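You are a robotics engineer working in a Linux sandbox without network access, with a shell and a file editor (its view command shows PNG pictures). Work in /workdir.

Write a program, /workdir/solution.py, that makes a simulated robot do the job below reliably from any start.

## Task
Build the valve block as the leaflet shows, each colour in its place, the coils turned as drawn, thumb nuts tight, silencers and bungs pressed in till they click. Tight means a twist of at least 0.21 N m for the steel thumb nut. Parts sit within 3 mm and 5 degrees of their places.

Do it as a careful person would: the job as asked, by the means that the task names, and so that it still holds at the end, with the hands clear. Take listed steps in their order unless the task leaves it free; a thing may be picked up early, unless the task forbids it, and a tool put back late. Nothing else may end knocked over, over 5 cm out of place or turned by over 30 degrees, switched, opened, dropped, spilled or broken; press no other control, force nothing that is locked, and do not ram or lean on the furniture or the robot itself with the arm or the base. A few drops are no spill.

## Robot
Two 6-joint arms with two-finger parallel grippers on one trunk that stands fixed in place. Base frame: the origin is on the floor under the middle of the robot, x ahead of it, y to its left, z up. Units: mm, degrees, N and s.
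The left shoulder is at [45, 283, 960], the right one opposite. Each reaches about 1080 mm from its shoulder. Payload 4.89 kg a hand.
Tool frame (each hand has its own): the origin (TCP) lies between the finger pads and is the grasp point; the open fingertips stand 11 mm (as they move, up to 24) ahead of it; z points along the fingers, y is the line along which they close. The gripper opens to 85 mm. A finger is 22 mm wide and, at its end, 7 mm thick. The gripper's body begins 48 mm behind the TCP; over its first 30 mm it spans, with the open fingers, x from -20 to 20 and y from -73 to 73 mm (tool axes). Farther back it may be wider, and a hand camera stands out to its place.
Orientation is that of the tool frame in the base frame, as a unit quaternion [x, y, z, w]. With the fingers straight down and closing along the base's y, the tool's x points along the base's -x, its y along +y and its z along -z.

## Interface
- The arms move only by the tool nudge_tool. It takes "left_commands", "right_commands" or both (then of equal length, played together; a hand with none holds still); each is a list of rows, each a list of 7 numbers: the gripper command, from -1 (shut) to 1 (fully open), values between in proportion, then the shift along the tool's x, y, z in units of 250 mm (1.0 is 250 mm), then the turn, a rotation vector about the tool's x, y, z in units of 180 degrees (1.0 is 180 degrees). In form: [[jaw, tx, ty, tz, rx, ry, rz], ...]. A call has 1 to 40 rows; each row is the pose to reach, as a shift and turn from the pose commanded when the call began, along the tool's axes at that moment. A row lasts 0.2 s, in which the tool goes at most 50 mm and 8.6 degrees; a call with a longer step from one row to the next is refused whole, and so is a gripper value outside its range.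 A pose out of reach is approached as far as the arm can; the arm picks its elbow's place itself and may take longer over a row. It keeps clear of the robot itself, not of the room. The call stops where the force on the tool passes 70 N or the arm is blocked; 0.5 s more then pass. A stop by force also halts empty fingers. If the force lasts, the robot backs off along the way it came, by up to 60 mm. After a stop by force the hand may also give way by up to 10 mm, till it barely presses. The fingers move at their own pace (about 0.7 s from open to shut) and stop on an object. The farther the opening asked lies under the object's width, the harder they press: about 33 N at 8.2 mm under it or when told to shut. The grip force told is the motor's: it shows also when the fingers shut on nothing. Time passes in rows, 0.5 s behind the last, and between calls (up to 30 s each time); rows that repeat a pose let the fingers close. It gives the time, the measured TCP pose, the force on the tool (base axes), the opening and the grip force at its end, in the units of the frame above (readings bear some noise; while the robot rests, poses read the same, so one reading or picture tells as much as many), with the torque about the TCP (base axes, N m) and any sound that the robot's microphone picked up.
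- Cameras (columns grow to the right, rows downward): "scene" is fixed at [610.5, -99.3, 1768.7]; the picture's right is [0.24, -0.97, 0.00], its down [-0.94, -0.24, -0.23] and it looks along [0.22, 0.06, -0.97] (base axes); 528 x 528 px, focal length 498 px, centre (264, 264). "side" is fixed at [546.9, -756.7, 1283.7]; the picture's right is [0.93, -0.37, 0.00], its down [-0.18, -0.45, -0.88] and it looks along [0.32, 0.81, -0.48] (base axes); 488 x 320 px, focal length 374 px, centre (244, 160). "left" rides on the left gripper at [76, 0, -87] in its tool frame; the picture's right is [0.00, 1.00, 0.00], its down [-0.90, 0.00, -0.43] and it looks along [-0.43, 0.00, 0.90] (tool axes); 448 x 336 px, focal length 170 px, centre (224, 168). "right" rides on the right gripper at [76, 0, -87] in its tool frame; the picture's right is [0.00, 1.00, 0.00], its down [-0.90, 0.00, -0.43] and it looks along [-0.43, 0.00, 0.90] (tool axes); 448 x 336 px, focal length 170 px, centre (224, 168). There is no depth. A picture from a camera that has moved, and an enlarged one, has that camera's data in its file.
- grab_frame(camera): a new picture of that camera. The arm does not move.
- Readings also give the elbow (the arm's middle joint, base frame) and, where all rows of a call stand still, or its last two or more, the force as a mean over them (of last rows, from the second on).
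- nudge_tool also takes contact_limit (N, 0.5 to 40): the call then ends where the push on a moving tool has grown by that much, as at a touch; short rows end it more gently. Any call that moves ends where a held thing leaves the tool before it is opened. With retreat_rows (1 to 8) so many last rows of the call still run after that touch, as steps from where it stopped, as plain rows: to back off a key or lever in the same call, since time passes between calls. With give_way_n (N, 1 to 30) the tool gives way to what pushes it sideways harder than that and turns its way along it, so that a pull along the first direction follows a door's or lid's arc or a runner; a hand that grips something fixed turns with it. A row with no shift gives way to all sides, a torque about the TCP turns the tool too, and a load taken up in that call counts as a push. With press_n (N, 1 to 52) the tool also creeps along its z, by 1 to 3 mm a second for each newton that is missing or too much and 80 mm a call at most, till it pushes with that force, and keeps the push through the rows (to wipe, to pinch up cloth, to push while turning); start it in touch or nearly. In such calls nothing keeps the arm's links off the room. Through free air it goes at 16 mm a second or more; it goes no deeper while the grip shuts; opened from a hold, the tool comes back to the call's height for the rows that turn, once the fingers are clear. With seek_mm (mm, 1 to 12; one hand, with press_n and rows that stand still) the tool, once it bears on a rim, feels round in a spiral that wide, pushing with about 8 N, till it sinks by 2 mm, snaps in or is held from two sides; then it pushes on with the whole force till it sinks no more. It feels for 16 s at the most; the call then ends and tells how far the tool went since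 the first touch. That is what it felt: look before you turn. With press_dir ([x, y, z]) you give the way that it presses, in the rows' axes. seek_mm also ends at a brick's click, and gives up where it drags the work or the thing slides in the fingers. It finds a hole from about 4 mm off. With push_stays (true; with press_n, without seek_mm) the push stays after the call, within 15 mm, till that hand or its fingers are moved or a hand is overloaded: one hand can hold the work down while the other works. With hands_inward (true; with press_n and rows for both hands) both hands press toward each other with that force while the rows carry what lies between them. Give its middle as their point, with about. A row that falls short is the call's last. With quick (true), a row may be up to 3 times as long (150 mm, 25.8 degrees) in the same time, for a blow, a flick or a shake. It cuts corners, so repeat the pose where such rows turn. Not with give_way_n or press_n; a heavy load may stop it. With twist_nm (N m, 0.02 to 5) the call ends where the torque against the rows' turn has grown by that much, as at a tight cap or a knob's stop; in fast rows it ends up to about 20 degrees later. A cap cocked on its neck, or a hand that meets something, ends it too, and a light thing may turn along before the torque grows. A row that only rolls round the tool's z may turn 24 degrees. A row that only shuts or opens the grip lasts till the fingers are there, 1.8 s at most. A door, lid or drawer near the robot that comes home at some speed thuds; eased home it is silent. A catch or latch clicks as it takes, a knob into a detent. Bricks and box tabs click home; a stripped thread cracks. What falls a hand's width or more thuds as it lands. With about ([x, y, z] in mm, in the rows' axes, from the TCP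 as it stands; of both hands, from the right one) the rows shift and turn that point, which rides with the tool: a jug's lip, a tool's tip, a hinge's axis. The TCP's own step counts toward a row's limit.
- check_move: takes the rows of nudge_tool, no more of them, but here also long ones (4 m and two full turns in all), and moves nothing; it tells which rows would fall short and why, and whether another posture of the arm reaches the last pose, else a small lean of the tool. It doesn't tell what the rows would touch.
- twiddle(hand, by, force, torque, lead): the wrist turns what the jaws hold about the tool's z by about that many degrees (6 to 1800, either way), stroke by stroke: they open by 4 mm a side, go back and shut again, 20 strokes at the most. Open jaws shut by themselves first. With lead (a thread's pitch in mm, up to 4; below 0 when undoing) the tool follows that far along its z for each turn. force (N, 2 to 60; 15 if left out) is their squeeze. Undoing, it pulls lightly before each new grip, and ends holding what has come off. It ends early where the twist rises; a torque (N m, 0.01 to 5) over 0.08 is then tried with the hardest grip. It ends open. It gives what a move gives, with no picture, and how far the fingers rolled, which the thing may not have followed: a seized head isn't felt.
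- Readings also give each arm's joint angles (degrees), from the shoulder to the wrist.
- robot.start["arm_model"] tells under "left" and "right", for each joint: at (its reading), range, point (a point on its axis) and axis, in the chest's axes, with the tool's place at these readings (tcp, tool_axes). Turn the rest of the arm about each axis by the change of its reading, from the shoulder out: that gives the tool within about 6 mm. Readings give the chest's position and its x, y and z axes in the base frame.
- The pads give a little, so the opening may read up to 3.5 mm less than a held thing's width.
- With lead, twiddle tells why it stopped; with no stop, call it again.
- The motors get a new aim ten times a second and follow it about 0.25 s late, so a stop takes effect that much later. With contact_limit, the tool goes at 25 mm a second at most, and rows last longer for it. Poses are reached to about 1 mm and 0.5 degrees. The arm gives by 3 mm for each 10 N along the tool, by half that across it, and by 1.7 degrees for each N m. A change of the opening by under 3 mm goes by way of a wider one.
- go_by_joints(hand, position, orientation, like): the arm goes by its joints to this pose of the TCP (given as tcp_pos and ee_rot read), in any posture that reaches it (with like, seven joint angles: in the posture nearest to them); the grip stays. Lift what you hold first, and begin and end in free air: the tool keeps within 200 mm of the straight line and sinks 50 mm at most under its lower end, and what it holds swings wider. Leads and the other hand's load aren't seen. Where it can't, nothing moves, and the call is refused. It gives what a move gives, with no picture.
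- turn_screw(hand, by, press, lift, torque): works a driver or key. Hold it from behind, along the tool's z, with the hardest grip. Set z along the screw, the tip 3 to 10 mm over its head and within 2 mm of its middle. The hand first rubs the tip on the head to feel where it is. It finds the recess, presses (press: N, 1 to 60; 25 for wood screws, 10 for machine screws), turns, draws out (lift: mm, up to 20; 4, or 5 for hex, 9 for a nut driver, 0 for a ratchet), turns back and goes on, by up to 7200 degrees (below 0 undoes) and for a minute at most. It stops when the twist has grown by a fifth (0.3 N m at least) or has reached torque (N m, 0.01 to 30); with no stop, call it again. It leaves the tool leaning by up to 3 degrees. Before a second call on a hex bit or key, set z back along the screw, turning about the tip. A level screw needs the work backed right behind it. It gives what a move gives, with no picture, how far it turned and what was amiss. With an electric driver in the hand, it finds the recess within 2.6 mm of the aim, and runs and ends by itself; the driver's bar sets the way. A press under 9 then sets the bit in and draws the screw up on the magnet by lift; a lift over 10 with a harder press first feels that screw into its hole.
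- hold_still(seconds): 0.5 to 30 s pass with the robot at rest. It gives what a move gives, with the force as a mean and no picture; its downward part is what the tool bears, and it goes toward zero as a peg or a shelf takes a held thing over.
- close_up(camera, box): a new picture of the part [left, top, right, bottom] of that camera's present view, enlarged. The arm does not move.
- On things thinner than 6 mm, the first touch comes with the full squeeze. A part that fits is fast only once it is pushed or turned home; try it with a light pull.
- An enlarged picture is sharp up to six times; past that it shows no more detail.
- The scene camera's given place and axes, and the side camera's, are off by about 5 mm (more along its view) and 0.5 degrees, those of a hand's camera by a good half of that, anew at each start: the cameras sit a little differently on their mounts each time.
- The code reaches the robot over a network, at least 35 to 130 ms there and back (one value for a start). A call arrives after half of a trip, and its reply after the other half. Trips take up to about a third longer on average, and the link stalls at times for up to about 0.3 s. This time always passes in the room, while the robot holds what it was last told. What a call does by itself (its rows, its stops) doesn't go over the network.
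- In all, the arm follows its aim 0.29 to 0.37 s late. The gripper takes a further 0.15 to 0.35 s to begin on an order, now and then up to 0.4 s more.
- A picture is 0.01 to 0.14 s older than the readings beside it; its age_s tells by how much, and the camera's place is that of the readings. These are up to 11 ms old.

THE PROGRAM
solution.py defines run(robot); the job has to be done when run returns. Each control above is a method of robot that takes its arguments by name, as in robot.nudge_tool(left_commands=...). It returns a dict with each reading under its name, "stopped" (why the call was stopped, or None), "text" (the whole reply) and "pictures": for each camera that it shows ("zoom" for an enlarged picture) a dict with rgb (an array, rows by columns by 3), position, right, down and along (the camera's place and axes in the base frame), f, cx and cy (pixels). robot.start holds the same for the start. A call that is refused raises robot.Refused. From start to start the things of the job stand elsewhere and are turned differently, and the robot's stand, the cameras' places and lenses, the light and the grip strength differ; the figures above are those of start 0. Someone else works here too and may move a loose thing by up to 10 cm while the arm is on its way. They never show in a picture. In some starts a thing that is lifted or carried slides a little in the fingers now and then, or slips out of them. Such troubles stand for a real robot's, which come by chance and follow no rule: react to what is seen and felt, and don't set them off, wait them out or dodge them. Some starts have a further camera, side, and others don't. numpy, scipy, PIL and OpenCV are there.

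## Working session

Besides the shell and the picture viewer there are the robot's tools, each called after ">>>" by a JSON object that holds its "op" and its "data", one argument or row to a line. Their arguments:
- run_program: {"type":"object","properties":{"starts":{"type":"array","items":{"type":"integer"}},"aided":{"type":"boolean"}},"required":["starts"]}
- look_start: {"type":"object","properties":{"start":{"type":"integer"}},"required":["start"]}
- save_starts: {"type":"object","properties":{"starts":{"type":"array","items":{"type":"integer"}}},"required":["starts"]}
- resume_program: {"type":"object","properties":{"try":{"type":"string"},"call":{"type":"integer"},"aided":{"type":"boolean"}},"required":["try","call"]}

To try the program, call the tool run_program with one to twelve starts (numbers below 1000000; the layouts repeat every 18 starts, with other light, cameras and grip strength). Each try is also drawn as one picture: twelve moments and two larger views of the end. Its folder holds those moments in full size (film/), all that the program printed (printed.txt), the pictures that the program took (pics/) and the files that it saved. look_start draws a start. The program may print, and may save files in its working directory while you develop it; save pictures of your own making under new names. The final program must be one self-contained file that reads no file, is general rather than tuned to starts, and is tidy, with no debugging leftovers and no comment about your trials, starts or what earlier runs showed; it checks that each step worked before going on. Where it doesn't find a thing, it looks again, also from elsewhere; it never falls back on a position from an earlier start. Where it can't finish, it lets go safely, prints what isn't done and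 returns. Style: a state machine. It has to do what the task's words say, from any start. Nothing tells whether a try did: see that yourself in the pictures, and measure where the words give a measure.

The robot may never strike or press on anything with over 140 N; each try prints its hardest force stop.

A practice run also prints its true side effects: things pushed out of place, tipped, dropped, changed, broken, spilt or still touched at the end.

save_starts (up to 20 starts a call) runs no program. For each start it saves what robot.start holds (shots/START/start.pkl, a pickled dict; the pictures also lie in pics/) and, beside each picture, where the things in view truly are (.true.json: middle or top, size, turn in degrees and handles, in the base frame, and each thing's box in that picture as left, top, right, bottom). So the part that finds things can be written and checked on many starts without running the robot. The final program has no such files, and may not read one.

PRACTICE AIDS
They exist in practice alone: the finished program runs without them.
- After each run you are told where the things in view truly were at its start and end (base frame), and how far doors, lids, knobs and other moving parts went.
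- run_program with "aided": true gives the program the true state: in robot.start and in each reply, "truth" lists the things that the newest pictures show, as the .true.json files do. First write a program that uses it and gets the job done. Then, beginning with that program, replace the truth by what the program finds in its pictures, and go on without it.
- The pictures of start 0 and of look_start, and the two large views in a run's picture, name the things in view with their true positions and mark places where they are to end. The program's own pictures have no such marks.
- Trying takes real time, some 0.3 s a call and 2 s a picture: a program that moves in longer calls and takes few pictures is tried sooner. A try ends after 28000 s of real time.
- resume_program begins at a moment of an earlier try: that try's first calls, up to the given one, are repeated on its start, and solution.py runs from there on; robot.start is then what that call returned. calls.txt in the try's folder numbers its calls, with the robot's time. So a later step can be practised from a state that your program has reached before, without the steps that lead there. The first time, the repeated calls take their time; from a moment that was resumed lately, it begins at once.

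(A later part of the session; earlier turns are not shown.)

```bash
cd /workdir; cat src/f_plan.py; cat exp/dropper.py exp/pins.py exp/full.py
```

```text
# ----------------------------------------------------------------------------
# Planning grasps, views and ways
# ----------------------------------------------------------------------------

TRAVEL_HEIGHT = STUD_TOP + 20
FINGER_PLAY = 9.0
DEPTHS = (-1, 0, 1, 2, 3, 4, 5, 6, 7, 9, 11, 14)
PUT_DOWN_COST, HOPELESS = 3.0, 40.0


@lru_cache(maxsize=None)
def hand_skin(width):
    return np.vstack([box_skin(spans, 6.0) for spans in gripper_boxes(width)[:-1]]
                     + [box_skin(spans, 10.0) for spans in gripper_boxes(width)[-1:] + HAND_BOXES])


class Grasp:
    """A grip with the hand tilted by `angle` about the line along which the fingers close, `aside` from the pads' middle."""

    def __init__(self, kind, grip, angle, aside):
        self.kind, self.width, self.exact, self.aside = kind, grip.width, grip.exact, aside
        self.cost = grip.cost + abs(aside) / 2
        self.frame = shift(*grip.point) @ turn(z=grip.yaw) @ turn(x=grip.lean) @ turn(y=angle) @ FINGERS_DOWN
        self.tips = self.frame @ shift(aside, 0, DEPTHS[0])

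    def tool(self, depth):
        """The tool's pose on the part, with the fingertips this far past the grip's point."""
        return self.frame @ shift(self.aside, 0, depth - fingertip(self.width))

    @cached_property
    def skin(self):
        half, tip = self.width / 2, fingertip(self.width)
        shut_tips = [(x, side * y, tip) for x in (-11, -4, 4, 11) for y in (half, half + 7) for side in (-1, 1)]
        return np.vstack([hand_skin(self.width + FINGER_PLAY), shut_tips])

    @cached_property
    def depths(self):
        """The depths, shallowest first, at which the pads have a hold and the open hand keeps clear of the part itself."""
        part, skin, least = Obstacles([(self.kind.shape, UPRIGHT)]), hand_skin(self.width + FINGER_PLAY), DEPTHS[0]
        if not self.kind.symmetry:
            ends = self.kind.shape[0].corners[[0, -1]] * (0, 0, 1)
            axis = apply(inverse(self.frame), np.linspace(*ends, 20))
            least = axis[np.abs(axis[:, 0] - self.aside) < 9, 2].min(initial=np.inf) + 3
        return list(itertools.takewhile(lambda depth: part.clearance(apply(self.tool(depth), skin), 2.5) >= 2.5,
                                        (depth for depth in DEPTHS if depth >= least)))


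@lru_cache(maxsize=None)
def grasps_of(kind):
    asides = (0,) if kind is BAR else (0, -8, 8)
    return [Grasp(kind, *choice) for choice in itertools.product(kind.grips, np.arange(-180, 180, 7.5), asides)]


def alike(kind, pose):
    """All poses in which the part looks as it does in this one."""
    return [pose @ turn(z=yaw) for yaw in np.arange(0, 360, kind.symmetry or 15)]


def is_above(pose, tool):
    return apart(pose, tool) < 15 and angle_between(pose, tool) < 12


@dataclass(eq=False)
class Hold:
    """A part's pose at one end of a transfer, and how well the hand fits there."""
    cost: float = np.inf
    pose: np.ndarray = None
    depth: float = 0.0


@dataclass(eq=False)
class Transfer:
    cost: float = np.inf
    arm: Arm = None
    grasp: Grasp = None
    source: np.ndarray = None
    goal: np.ndarray = None
    tool: np.ndarray = None   # the tool's pose in the part's frame
    part: Part = None
    seat: np.ndarray = None   # where the part is bound for; None if it is only moved out of the way
    seats: bool = False       # the goal is that seat, not a place on the bench


class Planner:
    """Plans for the cell as it stands, without the part that is to be moved."""

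    def __init__(self, cell, arms, part=None, to_come=()):
        self.cell, self.arms, self.part = cell, arms, part
        self.things = Obstacles([*cell.things(but=part, unseen=True), (WALL, cell.wall), *to_come], cell.level)
        self.clutter = Obstacles(cell.clutter)
        self.resting = {arm: Obstacles([([box((-70, 260), (-80, 80), (-420, 30))], other.home)]) for arm, other in zip(arms, arms[::-1])}
        self.holds = {}

    def raised(self, tool, body):
        """The pose lifted till what rides with the tool passes over the block."""
        return shift(z=max(0.0, self.cell.level + TRAVEL_HEIGHT - apply(tool, body)[:, 2].min())) @ tool

    def arm_clearance(self, arm, tool):
        centres = arm.links(tool)
        return min(group.clearance(centres, LINK_RADIUS + 30) for group in (self.things, self.resting[arm])) - LINK_RADIUS

    def clearance(self, arm, tool, body):
        return min(self.arm_clearance(arm, tool),
                   *(group.clearance(apply(tool, body), 30) for group in (self.things, self.resting[arm])))

    def route(self, arm, start, goal, body):
        """Rows from one raised pose to another; where the direct way is not free, the arm draws in."""
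        ends = arm.posture(start), arm.posture(goal)
        needed = min(15, self.clearance(arm, start, body) - 2, self.clearance(arm, goal, body) - 2)
        for draw, rise in ((0, 0), (0.25, 0), (0.5, 40), (1, 80), (0.5, 200)):
            stops = [end + (0, draw * (220 - end[1]), rise, 0, 0, 0) for end in ends] if draw else []
            poses = [start]
            for first, last in zip([ends[0], *stops], [*stops, ends[1]]):
                change = np.abs(last - first)
                count = int(max(np.hypot(16 * change[0], np.hypot(*change[1:3])) / 38, change[[0, 3, 4, 5]].sum() / 7.5)) + 1
                for posture in np.linspace(first, last, count + 1)[1:]:
                    poses += steps_between(poses[-1], arm.within_reach(self.raised(arm.pose_at(posture), body)), ROW_MM)
            if all(self.clearance(arm, pose, body) >= needed for pose in poses):
                return poses
        raise Setback(f'there is no free way for the {arm.name} arm')

    def lowered(self, arm, way, body):
        """A raised way in short steps and as low as it can go, for a load that would roll far if it fell."""
        def free(pose, margin):
            return arm.strain(pose) < np.inf and self.clearance(arm, pose, body) > margin

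        way = way[:1] + [pose for ends in zip(way, way[1:]) for pose in steps_between(*ends, 22)]
        aside = unit(np.cross(way[-1][:3, 3] - way[0][:3, 3], (0, 0, 1)))
        options = []
        for bulge in (0, -60, 60, -120, 120):
            poses = [shift(*aside * bulge * np.sin(phase)) @ pose for phase, pose in zip(np.linspace(0, np.pi, len(way)), way)]
            if not bulge or all(free(pose, 15) and self.cell.inland(pose) > 90 for pose in poses[1:-1]):
                sinks = [max(itertools.takewhile(lambda sink: free(shift(z=-sink) @ pose, 22), range(10, 101, 10)), default=0)
                         for pose in poses]
                sinks = ndimage.grey_erosion(sinks, structure=[-60, -30, 0, 0, 0, -30, -60], mode='nearest')
                options.append((abs(bulge) / 10 - sinks.mean(), [shift(z=-sink) @ pose for sink, pose in zip(sinks, poses)]))
        poses = min(options, key=lambda option: option[0])[1]
        return poses[:1] + [pose for ends in zip(poses, poses[1:]) for pose in steps_between(*ends, 30)]

    def views(self, arm, point, distance):
        """Raised tool poses from which the hand's camera looks at the point, with their costs."""
        body = hand_skin(FULL_OPENING)
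        for yaw, tilt in itertools.product(range(0, 360, 20), (0, -20, 20, -40)):
            tool = shift(*point) @ turn(z=yaw) @ turn(y=tilt) @ FINGERS_DOWN @ shift(*-apply(HandCamera.MOUNT, (0, 0, distance)))
            tool = self.raised(tool, body)
            cost = arm.strain(tool) + abs(tilt) / 40
            on_known_ground = apart(tool, self.cell.block) < WORK_RADIUS - 80 or apart(tool, UPRIGHT) < 600
            if cost < np.inf and on_known_ground and self.clearance(arm, tool, body) > 18:
                yield cost, tool

    def varied_views(self, arm, points, distance):
        """One view of each point, from sides that differ as much as they can."""
        def merit(view):
            return min((angle_between(view[1], tool) for tool in chosen), default=0) / 25 - view[0]

        chosen = []
        for point in points:
            views = list(self.views(arm, point, distance))
            chosen += [max(views, key=merit)[1]] if views else []
        return sorted(chosen, key=lambda tool: arm.posture(tool)[5])

    def hold(self, arm, grasp, pose):
        key = arm, grasp, pose.tobytes()
        if key not in self.holds:
            self.holds[key] = self._try_hold(arm, grasp, pose)
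        return self.holds[key]

    def _try_hold(self, arm, grasp, pose):
        if arm.strain(pose @ grasp.tool(-1)) == np.inf:
            return Hold()
        free = itertools.takewhile(lambda depth: self.things.clearance(apply(pose @ grasp.tool(depth), grasp.skin), 2) >= 2, grasp.depths)
        for depth in reversed(list(free)):
            tool = pose @ grasp.tool(depth)
            above = self.raised(tool, apply(inverse(tool) @ pose, grasp.kind.corners))
            drawn_in = apart(arm.within_reach(above), above)
            strain = arm.strain(tool) + drawn_in / 3 if drawn_in < 8 else np.inf
            room = self.arm_clearance(arm, tool) if strain < np.inf else 0
            if room > 6:
                skin = apply(tool, grasp.skin)
                cramp = (7 - self.things.clearance(skin + (0, 0, 5), 7)) / 2 + (30 - room) / 12
                return Hold(strain + cramp + 4 * (self.clutter.clearance(skin, 5) < 5), pose, depth)
        return Hold()

    def best_hold(self, arm, grasp, choices, budget, at_hand=0.0):
        """The cheapest of the (cost, pose) choices; `at_hand` is added unless the hand is over it already."""
        best = Hold(budget)
        for cost, pose in sorted(choices, key=lambda choice: choice[0]):
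            if cost >= best.cost:
                break
            hold = self.hold(arm, grasp, pose)
            cost += hold.cost
            if cost < best.cost and at_hand and not is_above(arm.aim, pose @ grasp.tool(hold.depth)):
                cost += at_hand
            if cost < best.cost:
                best = Hold(cost, pose, hold.depth)
        return best if best.pose is not None else Hold()

    def connect(self, grasps, sources, goals, easy_tilt):
        """The cheapest transfer from one of the sources to one of the (cost, pose) goals."""
        def tilt_costs(poses, easy):
            sideways, across, along, height = np.einsum('pi,gij->jgp', np.array(poses)[:, 2], tips)
            costs = (np.degrees(np.arccos(np.clip(-along, -1, 1))) / easy) ** 2 + 10 * np.abs(across)
            over_bench = height - 11 * np.abs(sideways) - spans * np.abs(across) > self.cell.level + 2
            return np.where(over_bench & (np.abs(across) < 0.3) & (along < -0.35), costs, np.inf)

        tips = np.array([grasp.tips for grasp in grasps])
        spans = np.array([[grasp.width / 2 + 7] for grasp in grasps])
        goal_costs, goals = zip(*goals)
        pick_costs = tilt_costs(sources, 35) + [[grasp.cost] for grasp in grasps]
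        put_costs = tilt_costs(goals, easy_tilt) + goal_costs
        least = pick_costs.min(axis=1) + put_costs.min(axis=1)
        best = Transfer(HOPELESS)
        for number in np.argsort(least):
            if least[number] >= best.cost:
                break
            grasp = grasps[number]
            for arm in self.arms:
                budget = best.cost - 0.3 * arm.at_home
                pick = self.best_hold(arm, grasp, zip(pick_costs[number], sources), budget - put_costs[number].min(), at_hand=1.5)
                put = self.best_hold(arm, grasp, zip(put_costs[number], goals), budget - pick.cost)
                depth = min(pick.depth, put.depth)
                cost = 0.3 * arm.at_home + pick.cost + put.cost + max(0, 6 - depth) / 6
                if cost < best.cost:
                    best = Transfer(cost, arm, grasp, pick.pose, put.pose, grasp.tool(depth), self.part)
        return best if best.arm else Transfer()

    def to_seat(self, pose, seat):
        kind = self.part.kind
        grasps = [grasp for grasp in grasps_of(kind) if grasp.exact and not (kind is NUT and grasp.aside)]
        transfer = self.connect(grasps, alike(kind, pose), [(0, goal) for goal in alike(kind, seat)], kind.easy_tilt)
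        transfer.seats = True
        return transfer

    def resting_goals(self, attitudes, onward=None):
        """The (cost, pose) in which the part could be put on a free place; `onward` plans the next transfer from there."""
        kind = self.part.kind
        radius = np.linalg.norm((kind.corners - kind.centre)[:, :2], axis=1).max()
        shoulders = [arm.shoulder for arm in self.arms]
        spots = self.cell.free_spots(radius + 45, shoulders) or self.cell.free_spots(radius + 15, shoulders)
        poses = [pose for spot in spots for attitude in attitudes
                 for pose in turned_copies(kind, lying(kind, attitude, 0, spot, self.cell.level))[::2]]
        costs = [PUT_DOWN_COST + (onward(pose).cost if onward else 0) for pose in poses]
        return [(cost, goal) for cost, pose in zip(costs, poses) if cost < np.inf for goal in alike(kind, pose)]

    def to_bench(self, pose, goals):
        kind = self.part.kind
        return self.connect(grasps_of(kind), alike(kind, pose), goals, 45) if goals else Transfer()

    def next_transfer(self, seat):
        """Straight to the seat if that is easy; else to the bench: stood up, turned half way, or at least into the open."""
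        pose, attitudes = self.part.pose, self.part.kind.attitudes
        best = Transfer() if seat is None or self.part.perched else self.to_seat(pose, seat)
        if best.cost > PUT_DOWN_COST + 4:
            anywhere = self.to_bench(pose, self.resting_goals(attitudes))
            stands = self.resting_goals(attitudes[:1], None if seat is None else lambda rest: self.to_seat(rest, seat))
            best = cheapest([best, self.to_bench(pose, stands)])
            if anywhere.arm and not best.arm and tilt_of(pose) > 135:
                sides = [attitude for attitude in attitudes if 45 < tilt_of(attitude) < 135]
                best = self.to_bench(pose, self.resting_goals(sides, lambda rest: self.to_bench(rest, stands)))
            best = best if best.arm else anywhere
        best.seat = seat
        return best


def cheapest(transfers):
    return min(transfers, key=lambda transfer: transfer.cost, default=Transfer())


def rescue_transfer(cell, arms):
    """Takes a part off the block, or away from it if what is fitted before it would wall it in."""
    steps = BUILD_ORDER[len(cell.fitted):]
    for part in cell.loose:
        if part.seen and part.perched:
            now = Planner(cell, arms, part).next_transfer(None)
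            if now.arm:
                return now
        elif part.seen and BLOCK[0].distance(apply(inverse(cell.block), part.centre)) < 45:
            last = max(number for number, (kind, _) in enumerate(steps) if kind is part.kind)
            to_come = [(kind.shape, cell.block @ seat) for kind, seat in steps[:last]]
            later = Planner(cell, arms, part, to_come).next_transfer(None)
            if later.cost > PUT_DOWN_COST + 5:
                now = Planner(cell, arms, part).next_transfer(None)
                if now.cost < later.cost - 1:
                    return now
    return None


def choose_transfer(cell, arms, kind, seat):
    """The next transfer on the way to fitting a part of this kind."""
    parts = cell.at_hand(kind)
    transfer = rescue_transfer(cell, arms) or cheapest(Planner(cell, arms, part).next_transfer(seat) for part in parts)
    if not transfer.arm:
        in_the_way = [other for other in cell.loose if other.seen and other not in parts and not other.kind.clicks
                      and any(apart(other.pose, part.pose) < 110 for part in parts)]
        transfer = cheapest(Planner(cell, arms, part).next_transfer(None) for part in in_the_way)
    if not transfer.arm:
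        raise Setback(f'no hand can get at the {kind.name}')
    return transfer


_drops = {}
def _drop(job, rng, tilt=50):
    arm = job.arm; planner, body = Planner(job.cell, job.arms), job.body(arm)
    arm.lift(planner.raised(arm.aim, body)[2, 3] - arm.aim[2, 3])
    way = [arm.aim] + planner.route(arm, arm.aim, arm.within_reach(planner.raised(job.goal @ inverse(job.held), body)), body)
    way = way[:1 + int(rng.uniform(0.1, 0.85) * len(way))]
    arm.follow(way)
    for _ in range(20):
        t = planner.raised(arm.aim @ turn(rng.uniform(-20, 20), rng.uniform(-tilt, tilt)), body)
        if arm.strain(t) < 3 and planner.clearance(arm, t, body) > 18:
            arm.follow(steps_between(arm.aim, t, 40)); break
    arm.grip(arm.width + 25); arm.wait(); arm.grip(0)
    nm = job.part.kind.name.split()
    r = job.robot.grab_frame(camera='scene')
    ts = [t for t in r['truth'] if nm[0] in t['name'] and nm[-1] in t['name'] and all(np.linalg.norm(t['centre'][:2] - p.centre[:2]) > 14 for p in job.cell.loose + job.cell.fitted if p.kind is job.part.kind)]
    print('DROP', nm[-1], *[(apply(inverse(job.cell.block), t['centre']).round(), t['tilt']) for t in ts], 'from', apply(inverse(job.cell.block), arm.pose[:3, 3])[:2].round())
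    return State.RECOVER
_drops = {}
def _drop(job, rng, tilt=50):
    arm = job.arm; planner, body = Planner(job.cell, job.arms), job.body(arm)
    arm.lift(planner.raised(arm.aim, body)[2, 3] - arm.aim[2, 3])
    way = [arm.aim] + planner.route(arm, arm.aim, arm.within_reach(planner.raised(job.goal @ inverse(job.held), body)), body)
    way = way[:1 + int(rng.uniform(0.1, 0.85) * len(way))]
    arm.follow(way)
    for _ in range(20):
        t = planner.raised(arm.aim @ turn(rng.uniform(-20, 20), rng.uniform(-tilt, tilt)), body)
        if arm.strain(t) < 3 and planner.clearance(arm, t, body) > 18:
            arm.follow(steps_between(arm.aim, t, 40)); break
    arm.grip(arm.width + 25); arm.wait(); arm.grip(0)
    nm = job.part.kind.name.split()
    r = job.robot.grab_frame(camera='scene')
    ts = [t for t in r['truth'] if nm[0] in t['name'] and nm[-1] in t['name'] and all(np.linalg.norm(t['centre'][:2] - p.centre[:2]) > 14 for p in job.cell.loose + job.cell.fitted if p.kind is job.part.kind)]
    print('DROP', nm[-1], *[(apply(inverse(job.cell.block), t['centre']).round(), t['tilt']) for t in ts], 'from', apply(inverse(job.cell.block), arm.pose[:3, 3])[:2].round())
    return State.RECOVER
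BUILD_ORDER[:] = [BUILD_ORDER[i] for i in (13, 11, 14, 12, 9, 10)] + BUILD_ORDER[:9]
def _hook(job, state):
    if job.setbacks >= 3: return State.DONE
    if state is State.CARRY and job.transfer.seats:
        n = len(job.cell.fitted); c = _drops[n] = _drops.get(n, 0) + 1
        if c <= (4 if n == 4 else 1): return _drop(job, np.random.default_rng(int(_D['t'] * 10)), 65 if n == 4 else 40)
        if n == 4: return State.DONE
def _hook(job, state):
    if job.setbacks >= 4: return State.DONE
```

```bash
cd /workdir; cat src/z_debug.py tools/common.py tools/t5.py tools/sub.py tools/build.py
```

```text
# ======================= development only =======================
import pickle, time, traceback, sys, io, base64, zlib
np.set_printoptions(suppress=True, linewidth=200, precision=1)
_D = dict(n=0, calls=0, t=0, t0=time.time(), job=None, pics=[], truth=None)
_SHAPES = {'BLOCK': BLOCK, 'RACK': RACK, 'CRADLE': CRADLE, 'LEAFLET': LEAFLET, **{'s' + k.name: k.shape for k in KINDS}, **{'k' + k.name: k for k in KINDS}}


class _P(pickle.Pickler):
    def persistent_id(self, o):
        if isinstance(o, _Spy): return 'robot'
        if isinstance(o, type) and o.__module__ == __name__: return 'c' + o.__name__
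        for n, v in _SHAPES.items():
            if o is v: return n


def _plain(o):
    """object graph -> plain data"""
    memo = {}
    def f(o):
        if isinstance(o, _Spy): return ('@robot',)
        for n, v in _SHAPES.items():
            if o is v: return ('@shape', n)
        if isinstance(o, list): return [f(x) for x in o]
        if isinstance(o, tuple): return ('@tuple', [f(x) for x in o])
        if isinstance(o, (Job, Arm, Camera, Cell, Part, Transfer, Grasp, Solid)):
            if id(o) in memo: return ('@ref', memo[id(o)])
            memo[id(o)] = n = len(memo)
            d = {k: v for k, v in vars(o).items() if k not in ('skin',)}
            if 'frame' in d and isinstance(d['frame'], dict): d['frame'] = dict(d['frame'], rgb=np.zeros_like(d['frame']['rgb']))
            if d.get('room') is not None: d['room'] = d['room'].clip(0, 255).astype(np.uint8)
            return ('@obj', n, type(o).__name__, {k: f(v) for k, v in d.items()})
        return o
    return zlib.compress(pickle.dumps(f(o)))


def _restore(blob, robot):
    memo = {}
    def f(o):
        if isinstance(o, list): return [f(x) for x in o]
        if isinstance(o, tuple):
            if o[0] == '@robot': return robot
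            if o[0] == '@shape': return _SHAPES[o[1]]
            if o[0] == '@tuple': return tuple(f(x) for x in o[1])
            if o[0] == '@ref': return memo[o[1]]
            c = globals()[o[2]]; x = memo[o[1]] = c.__new__(c)
            x.__dict__.update({k: f(v) for k, v in o[3].items()}); return x
        return o
    return f(pickle.loads(zlib.decompress(blob)))


def _log(*a):
    with open('log.txt', 'a') as f: print(*a, file=f)


def _six(p): return np.r_[p[:3, 3], rotation_vector(p)]


class _Spy:
    def __init__(s, r): s.r = r; s.start = r.start; s.Refused = r.Refused
    def __getattr__(s, name):
        def call(**k):
            try: r = getattr(s.r, name)(**k)
            finally: _D['calls'] += 1
            _D['t'] = r.get('t', _D['t'])
            if name in ('close_up', 'grab_frame'):
                p = dict(next(iter(r['pictures'].values()))); n = _D['calls']; j = _D['job']
                arm = j and next((a for a in j.arms if a.name == k['camera']), None)
                p.update(cam=k['camera'], truth=r.get('truth'), n=n, state=_D.get('state'), job=_plain(j) if j else None)
                with open('pics.pkl', 'ab') as f: pickle.dump(p, f)
                _log('   #%d pic %s' % (n, k['camera']))
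                if r.get('truth') and j and j.transfer.part and arm:
                    nm = j.part.kind.name.split()
                    ts = [t for t in r['truth'] if nm[0] in t['name'] and nm[-1] in t['name']]
                    if ts:
                        t = min(ts, key=lambda t: np.linalg.norm(t['centre'] - arm.pose[:3, 3])); _log('      truth', t['centre'], t['yaw'], t['tilt'], t['foot_top_z'])
            else:
                h = k.get('hand') or ('left' if 'left_commands' in k else 'right')
                extra = [l[:150] for l in r['text'].split('\n') if not l.startswith(('left_', 'right_', 'chest', 't:', 'left joints', 'right joints'))]
                opts = {a: b for a, b in k.items() if a in ('contact_limit', 'press_n', 'seek_mm', 'by', 'torque')}
                _log('   #%d %s %s %s t%.0f' % (_D['calls'], name[:5], h[0], len(k.get(h + '_commands', '')), r['t']), r[h + '_tcp_pos'], 'F', r[h + '_force'], 'w', r[h + '_grip_width'], opts or '', extra or '')
            return r
        return call


def _wrap(name, show):
    f = globals()[name]
    def g(*a, **k):
        r = f(*a, **k)
        try: show(r, *a, **k)
        except Exception: _log(traceback.format_exc())
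        return r
    globals()[name] = g


_wrap('identify_lying', lambda r, *a: r.score > 0.9 and _log('      see', r.kind.name, r.centre, '%.1f tilt %.0f  %.2f %.2f' % (yaw_of(r.pose), tilt_of(r.pose), r.colours, r.edges), r.sure))
_wrap('identify_perched', lambda r, *a: _log('      perched', r.kind.name, r.centre, '%.1f tilt %.0f  %.2f %.2f' % (yaw_of(r.pose), tilt_of(r.pose), r.colours, r.edges), r.sure))
_wrap('fit_hand_camera', lambda r, p, b: _log('      cam', _six(r[0]).round(2).tolist(), 'block', _six(r[1]).round(2).tolist()))
_wrap('locate_in_hand', lambda r, p, k, e, pads: _log('      held NONE') if r is None else _log('      held', _six(inverse(pads) @ r @ inverse(e) @ pads), 'share %.2f' % EdgeMatch(p, k.shape, r, .8).share(r), 'off goal', _six(inverse(_D['job'].goal) @ r)))
_wrap('locate_gripped', lambda r, p, k, e, o: _log('      gripped NONE') if r is None else _log('      gripped', _six(inverse(e) @ r), 'share %.2f' % EdgeMatch(p, k.shape, r, .9, o).share(r)))
_wrap('label_evidence', lambda r, *a: _log('      label %.2f' % r))
_wrap('refine', lambda r, p, sh, pose, *a, **k: _D.get('state') in ('CHECK_SEAT', 'INSPECT') and _log('      seat' if _D['state'] != 'INSPECT' else '      final', _six(inverse(pose) @ r[0]), '%.2f' % r[1]))
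_print = print


def print(*a, **k):
    if 'file' in k: return _print(*a, **k)
    _log('>>>', *a)
    if not str(a[0]).startswith('Fitted'): _print('[#%d]' % _D['calls'], *(str(x)[:160] for x in a))


def run(robot):
    spy = _Spy(robot)
    try:
        if _RESUME:
            job = _restore(base64.b64decode(_RESUME[1]), spy); state = State[_RESUME[0]]; _D['calls'] = _RESUME[2]
        else:
            job = Job(spy); state = State.FIND_BLOCK
        _D['job'] = job
        while state is not State.DONE:
            t = job.transfer; _D['state'] = state.name
            _log('== %s #%d t%.0f real %.0f' % (state.name, _D['calls'], _D['t'], time.time() - _D['t0']),
                 *(['%s %s w%d tilt %.0f/%.0f cost %.1f' % (t.part.kind.name, t.arm.name, t.grasp.width, 180 - tilt_of(t.source @ t.tool), 180 - tilt_of(t.goal @ t.tool), t.cost), t.source[:3, 3], t.goal[:3, 3], t.tool[:3, 3]] if t.arm and state.name in ('APPROACH', 'GRASP') else []))
            with open('states.pkl', 'ab') as f: pickle.dump((state.name, _D['calls'], _plain(job)), f)
            state = _hook(job, state) or job.advance(state)
        print('fitted', len(job.cell.fitted), 't', _D['t'], 'real', round(time.time() - _D['t0']))
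    except Exception:
        _print(traceback.format_exc())


_RESUME = None
def _hook(job, state): return None
import pickle,glob,time,sys,json,os
for f in sorted(glob.glob('/workdir/src/[a-g]_*.py')): exec(compile(open(f).read(),f,'exec'))
np.set_printoptions(suppress=True,linewidth=200,precision=2)
NAMES={'red air valve':VALVES['red'],'blue air valve':VALVES['blue'],'green air valve':VALVES['green'],'solenoid coil':COIL,'yellow clamp bar':BAR,'steel thumb nut':NUT,'bronze silencer':SILENCER,'orange port bung':BUNG}
BYNAME={k.name:k for k in KINDS}
def truepose(t):
    k=NAMES[t['name']]; mid=(k.corners.min(0)+k.corners.max(0))/2
    return shift(*t['centre'][:2],t['foot_top_z'][0])@turn(z=t['yaw'])@shift(-mid[0],-mid[1],0)
def trueblock(s):
    s%=18
    x,y,a=(840,-50,-90) if s in(1,2,3) else (840,-100,-90) if s in(8,15) else (806,-184,-45) if s in(10,12,14) else (735,-254,-45) if s==17 else (750,190,0) if s==7 else (840,0,-90)
    return shift(x,y,740)@turn(z=a)
def draw(im,pic,shape,pose,col=(255,0,255)):
    eye=apply(inverse(pose),pic.eye)
    p=np.concatenate([s.outline(eye,2/pic.scale(pose[:3,3]))[0] for s in shape])
    if len(p):
      for u in pic.project(apply(pose,p[cast(shape,eye,p-eye)[0]>.997])): cv2.circle(im,tuple(np.round(u).clip(-9,9999).astype(int)),0,col,-1)
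    return im
def crop(pic,im,P,mm=45,px=110):
    c=pic.project(P); s=pic.scale(P)*mm*2/px
    M=np.array([[s,0,c[0]-s*px/2],[0,s,c[1]-s*px/2]])
    return cv2.warpAffine(im,M,(px,px),flags=cv2.INTER_LINEAR|cv2.WARP_INVERSE_MAP)
def sheet(ims,n,out='/tmp/a.png'):
    ims=list(ims)
    while len(ims)%n: ims.append(ims[0]*0)
    cv2.imwrite(out,np.vstack([np.hstack(ims[i:i+n]) for i in range(0,len(ims),n)])[:,:,::-1])
def label(im,t,y=10):
    cv2.putText(im,t,(1,y),cv2.FONT_HERSHEY_SIMPLEX,.36,(0,0,0),2); cv2.putText(im,t,(1,y),cv2.FONT_HERSHEY_SIMPLEX,.36,(255,255,0),1); return im
class Still:
    def __init__(s,n): s.start=pickle.load(open(f'/workdir/shots/{n}/start.pkl','rb'))
    def hold_still(s,**k): return s.start
    def grab_frame(s,**k): return s.start
exec(open('/workdir/src/z_debug.py').read().split('def _log')[0].replace("class _P(","class _Spy: pass\nclass _P("))
np.set_printoptions(suppress=True,linewidth=200,precision=2)
def stream(run,name='pics.pkl'):
    f=open(glob.glob(f'/workdir/runs/{run}/{name}')[0],'rb')
    try:
        while 1: yield pickle.load(f)
    except EOFError: pass
def picof(p):
    j=_restore(p['job'],None); cam=[c for c in j.cameras+[a.camera for a in j.arms] if c.name==p['cam']][0]
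    return j,Picture(p,cam.correction,cam.tint,cam.screens())
def getpic(run,n):
    for p in stream(run):
        if p['n']==n: return picof(p)
def getjob(run,n,state=None):
    for s,c,b in stream(run,'states.pkl'):
        if c==n and state in(None,s): return _restore(b,None)
def u8(pic,g=1): return (255*(pic.rgb/255)**g).astype(np.uint8).copy()
def showfit(pic,shape,pose,others=(),mm=35,px=300,window=1,g=.7):
    P=apply(pose,shape[0].centre); im=crop(pic,u8(pic,g),P,mm,px); m=EdgeMatch(pic,shape,pose,window,others)
    if m.expected<1: return im
    ok=(np.abs(m.errors(inverse(pic.pose)@pose))<m.tolerance)&(m.found>0); s=pic.scale(P)*mm*2/px
    for u,o in zip((pic.project(apply(pose,m.points))-pic.project(P))/s+px/2,ok): cv2.circle(im,tuple(np.round(u).astype(int)),1,(0,255,0) if o else (255,0,0),-1)
    return label(im,'%.2f'%m.share(pose),px-4)
# offline: chains of transfers for tumbled parts.  t5.py run steps N
exec(open('/workdir/tools/common.py').read())
run=sys.argv[1]; steps=[int(x) for x in sys.argv[2].split(',')]; N=int(sys.argv[3])
blobs={}
for s,c,b in stream(run,'states.pkl'):
    if s=='CHOOSE': blobs.setdefault(len(_restore(b,None).cell.fitted),b)
rng=np.random.default_rng(1)
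for st in steps:
    res=[];T=[]
    for i in range(N):
        j=_restore(blobs[st],None); kind,seat=j.due; cell=j.cell
        parts=cell.at_hand(kind); part=parts[0]
        for p in parts[1:]: cell.loose.remove(p)
        ob=Obstacles(cell.things(but=part)); skin=np.vstack([np.linspace(s.edge_from,s.edge_to,8).reshape(-1,3) for s in kind.shape])
        while 1:
            xy=rng.uniform((-300,-200),(300,190)); a=rng.integers(len(kind.attitudes)); yaw=rng.uniform(0,360)
            pose=lying(kind,kind.attitudes[a],yaw+yaw_of(cell.block),apply(cell.block,(*xy,0)),cell.level)
            c=ob.clearance(apply(pose,skin),99)
            if c>0 and (i%2 or c<8): break
        part.pose=pose; chain=[]; t0=time.process_time(); ok=False
        for _ in range(5):
            try: t=choose_transfer(cell,j.arms,kind,seat)
            except Setback: break
            chain.append('%s%s w%d o%d %.0f/%.0f c%.0f'%('' if t.part is part else t.part.kind.name+' ',t.arm.name[0],t.grasp.width,t.grasp.aside,180-tilt_of(t.source@t.tool),180-tilt_of(t.goal@t.tool),t.cost))
            t.part.pose=t.goal
            if t.seats: ok=True; break
        T.append(time.process_time()-t0); res.append(len(chain) if ok else 'X')
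        if not ok or i==1: print('  ',kind.name,'ok' if ok else 'FAIL',xy.round(),'att',a,'yaw %.0f gap %.0f'%(yaw,c),chain)
    print(run,kind.name,''.join(map(str,res)),'time mean %.1f max %.1f'%(np.mean(T),max(T)),flush=True)
A,B,C,D,E_,F,G=['/workdir/src/'+n+'.py' for n in 'a_geometry b_models c_vision d_robot e_cell f_plan g_job'.split()]; Z='/workdir/src/z_debug.py'
def sub(f,a,b):
    s=open(f).read(); assert s.count(a)==1,(f,a,s.count(a)); open(f,'w').write(s.replace(a,b))
def between(f,a,b,new):
    s=open(f).read(); assert s.count(a)==1,(f,a,s.count(a)); i=s.index(a); j=s.index(b,i+len(a)); open(f,'w').write(s[:i]+new+s[j:])
"""build.py final | dev [hookfile] | resume RUN CALL [hookfile]"""
import sys,glob,pickle,base64
s=''.join(open(f).read() for f in sorted(glob.glob('/workdir/src/[a-g]_*.py')))
a=sys.argv[1:]
if a[0]!='final': s+=open('/workdir/src/z_debug.py').read()
if a[0]=='resume':
    f=open(glob.glob(f'/workdir/runs/{a[1]}*/states.pkl')[0],'rb'); hit=None
    try:
        while 1:
            r=pickle.load(f)
            if r[1]==int(a[2]) and not hit: hit=r
    except EOFError: pass
    print(hit[:2]); s+='_RESUME = (%r, %r, %d)\n'%(hit[0],base64.b64encode(hit[2]),hit[1]); a=a[2:]
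if a[1:]: s+=open(a[1]).read()
open('/workdir/solution.py','w').write(s); compile(s,'s','exec'); print(len(s.splitlines()),'lines')
```

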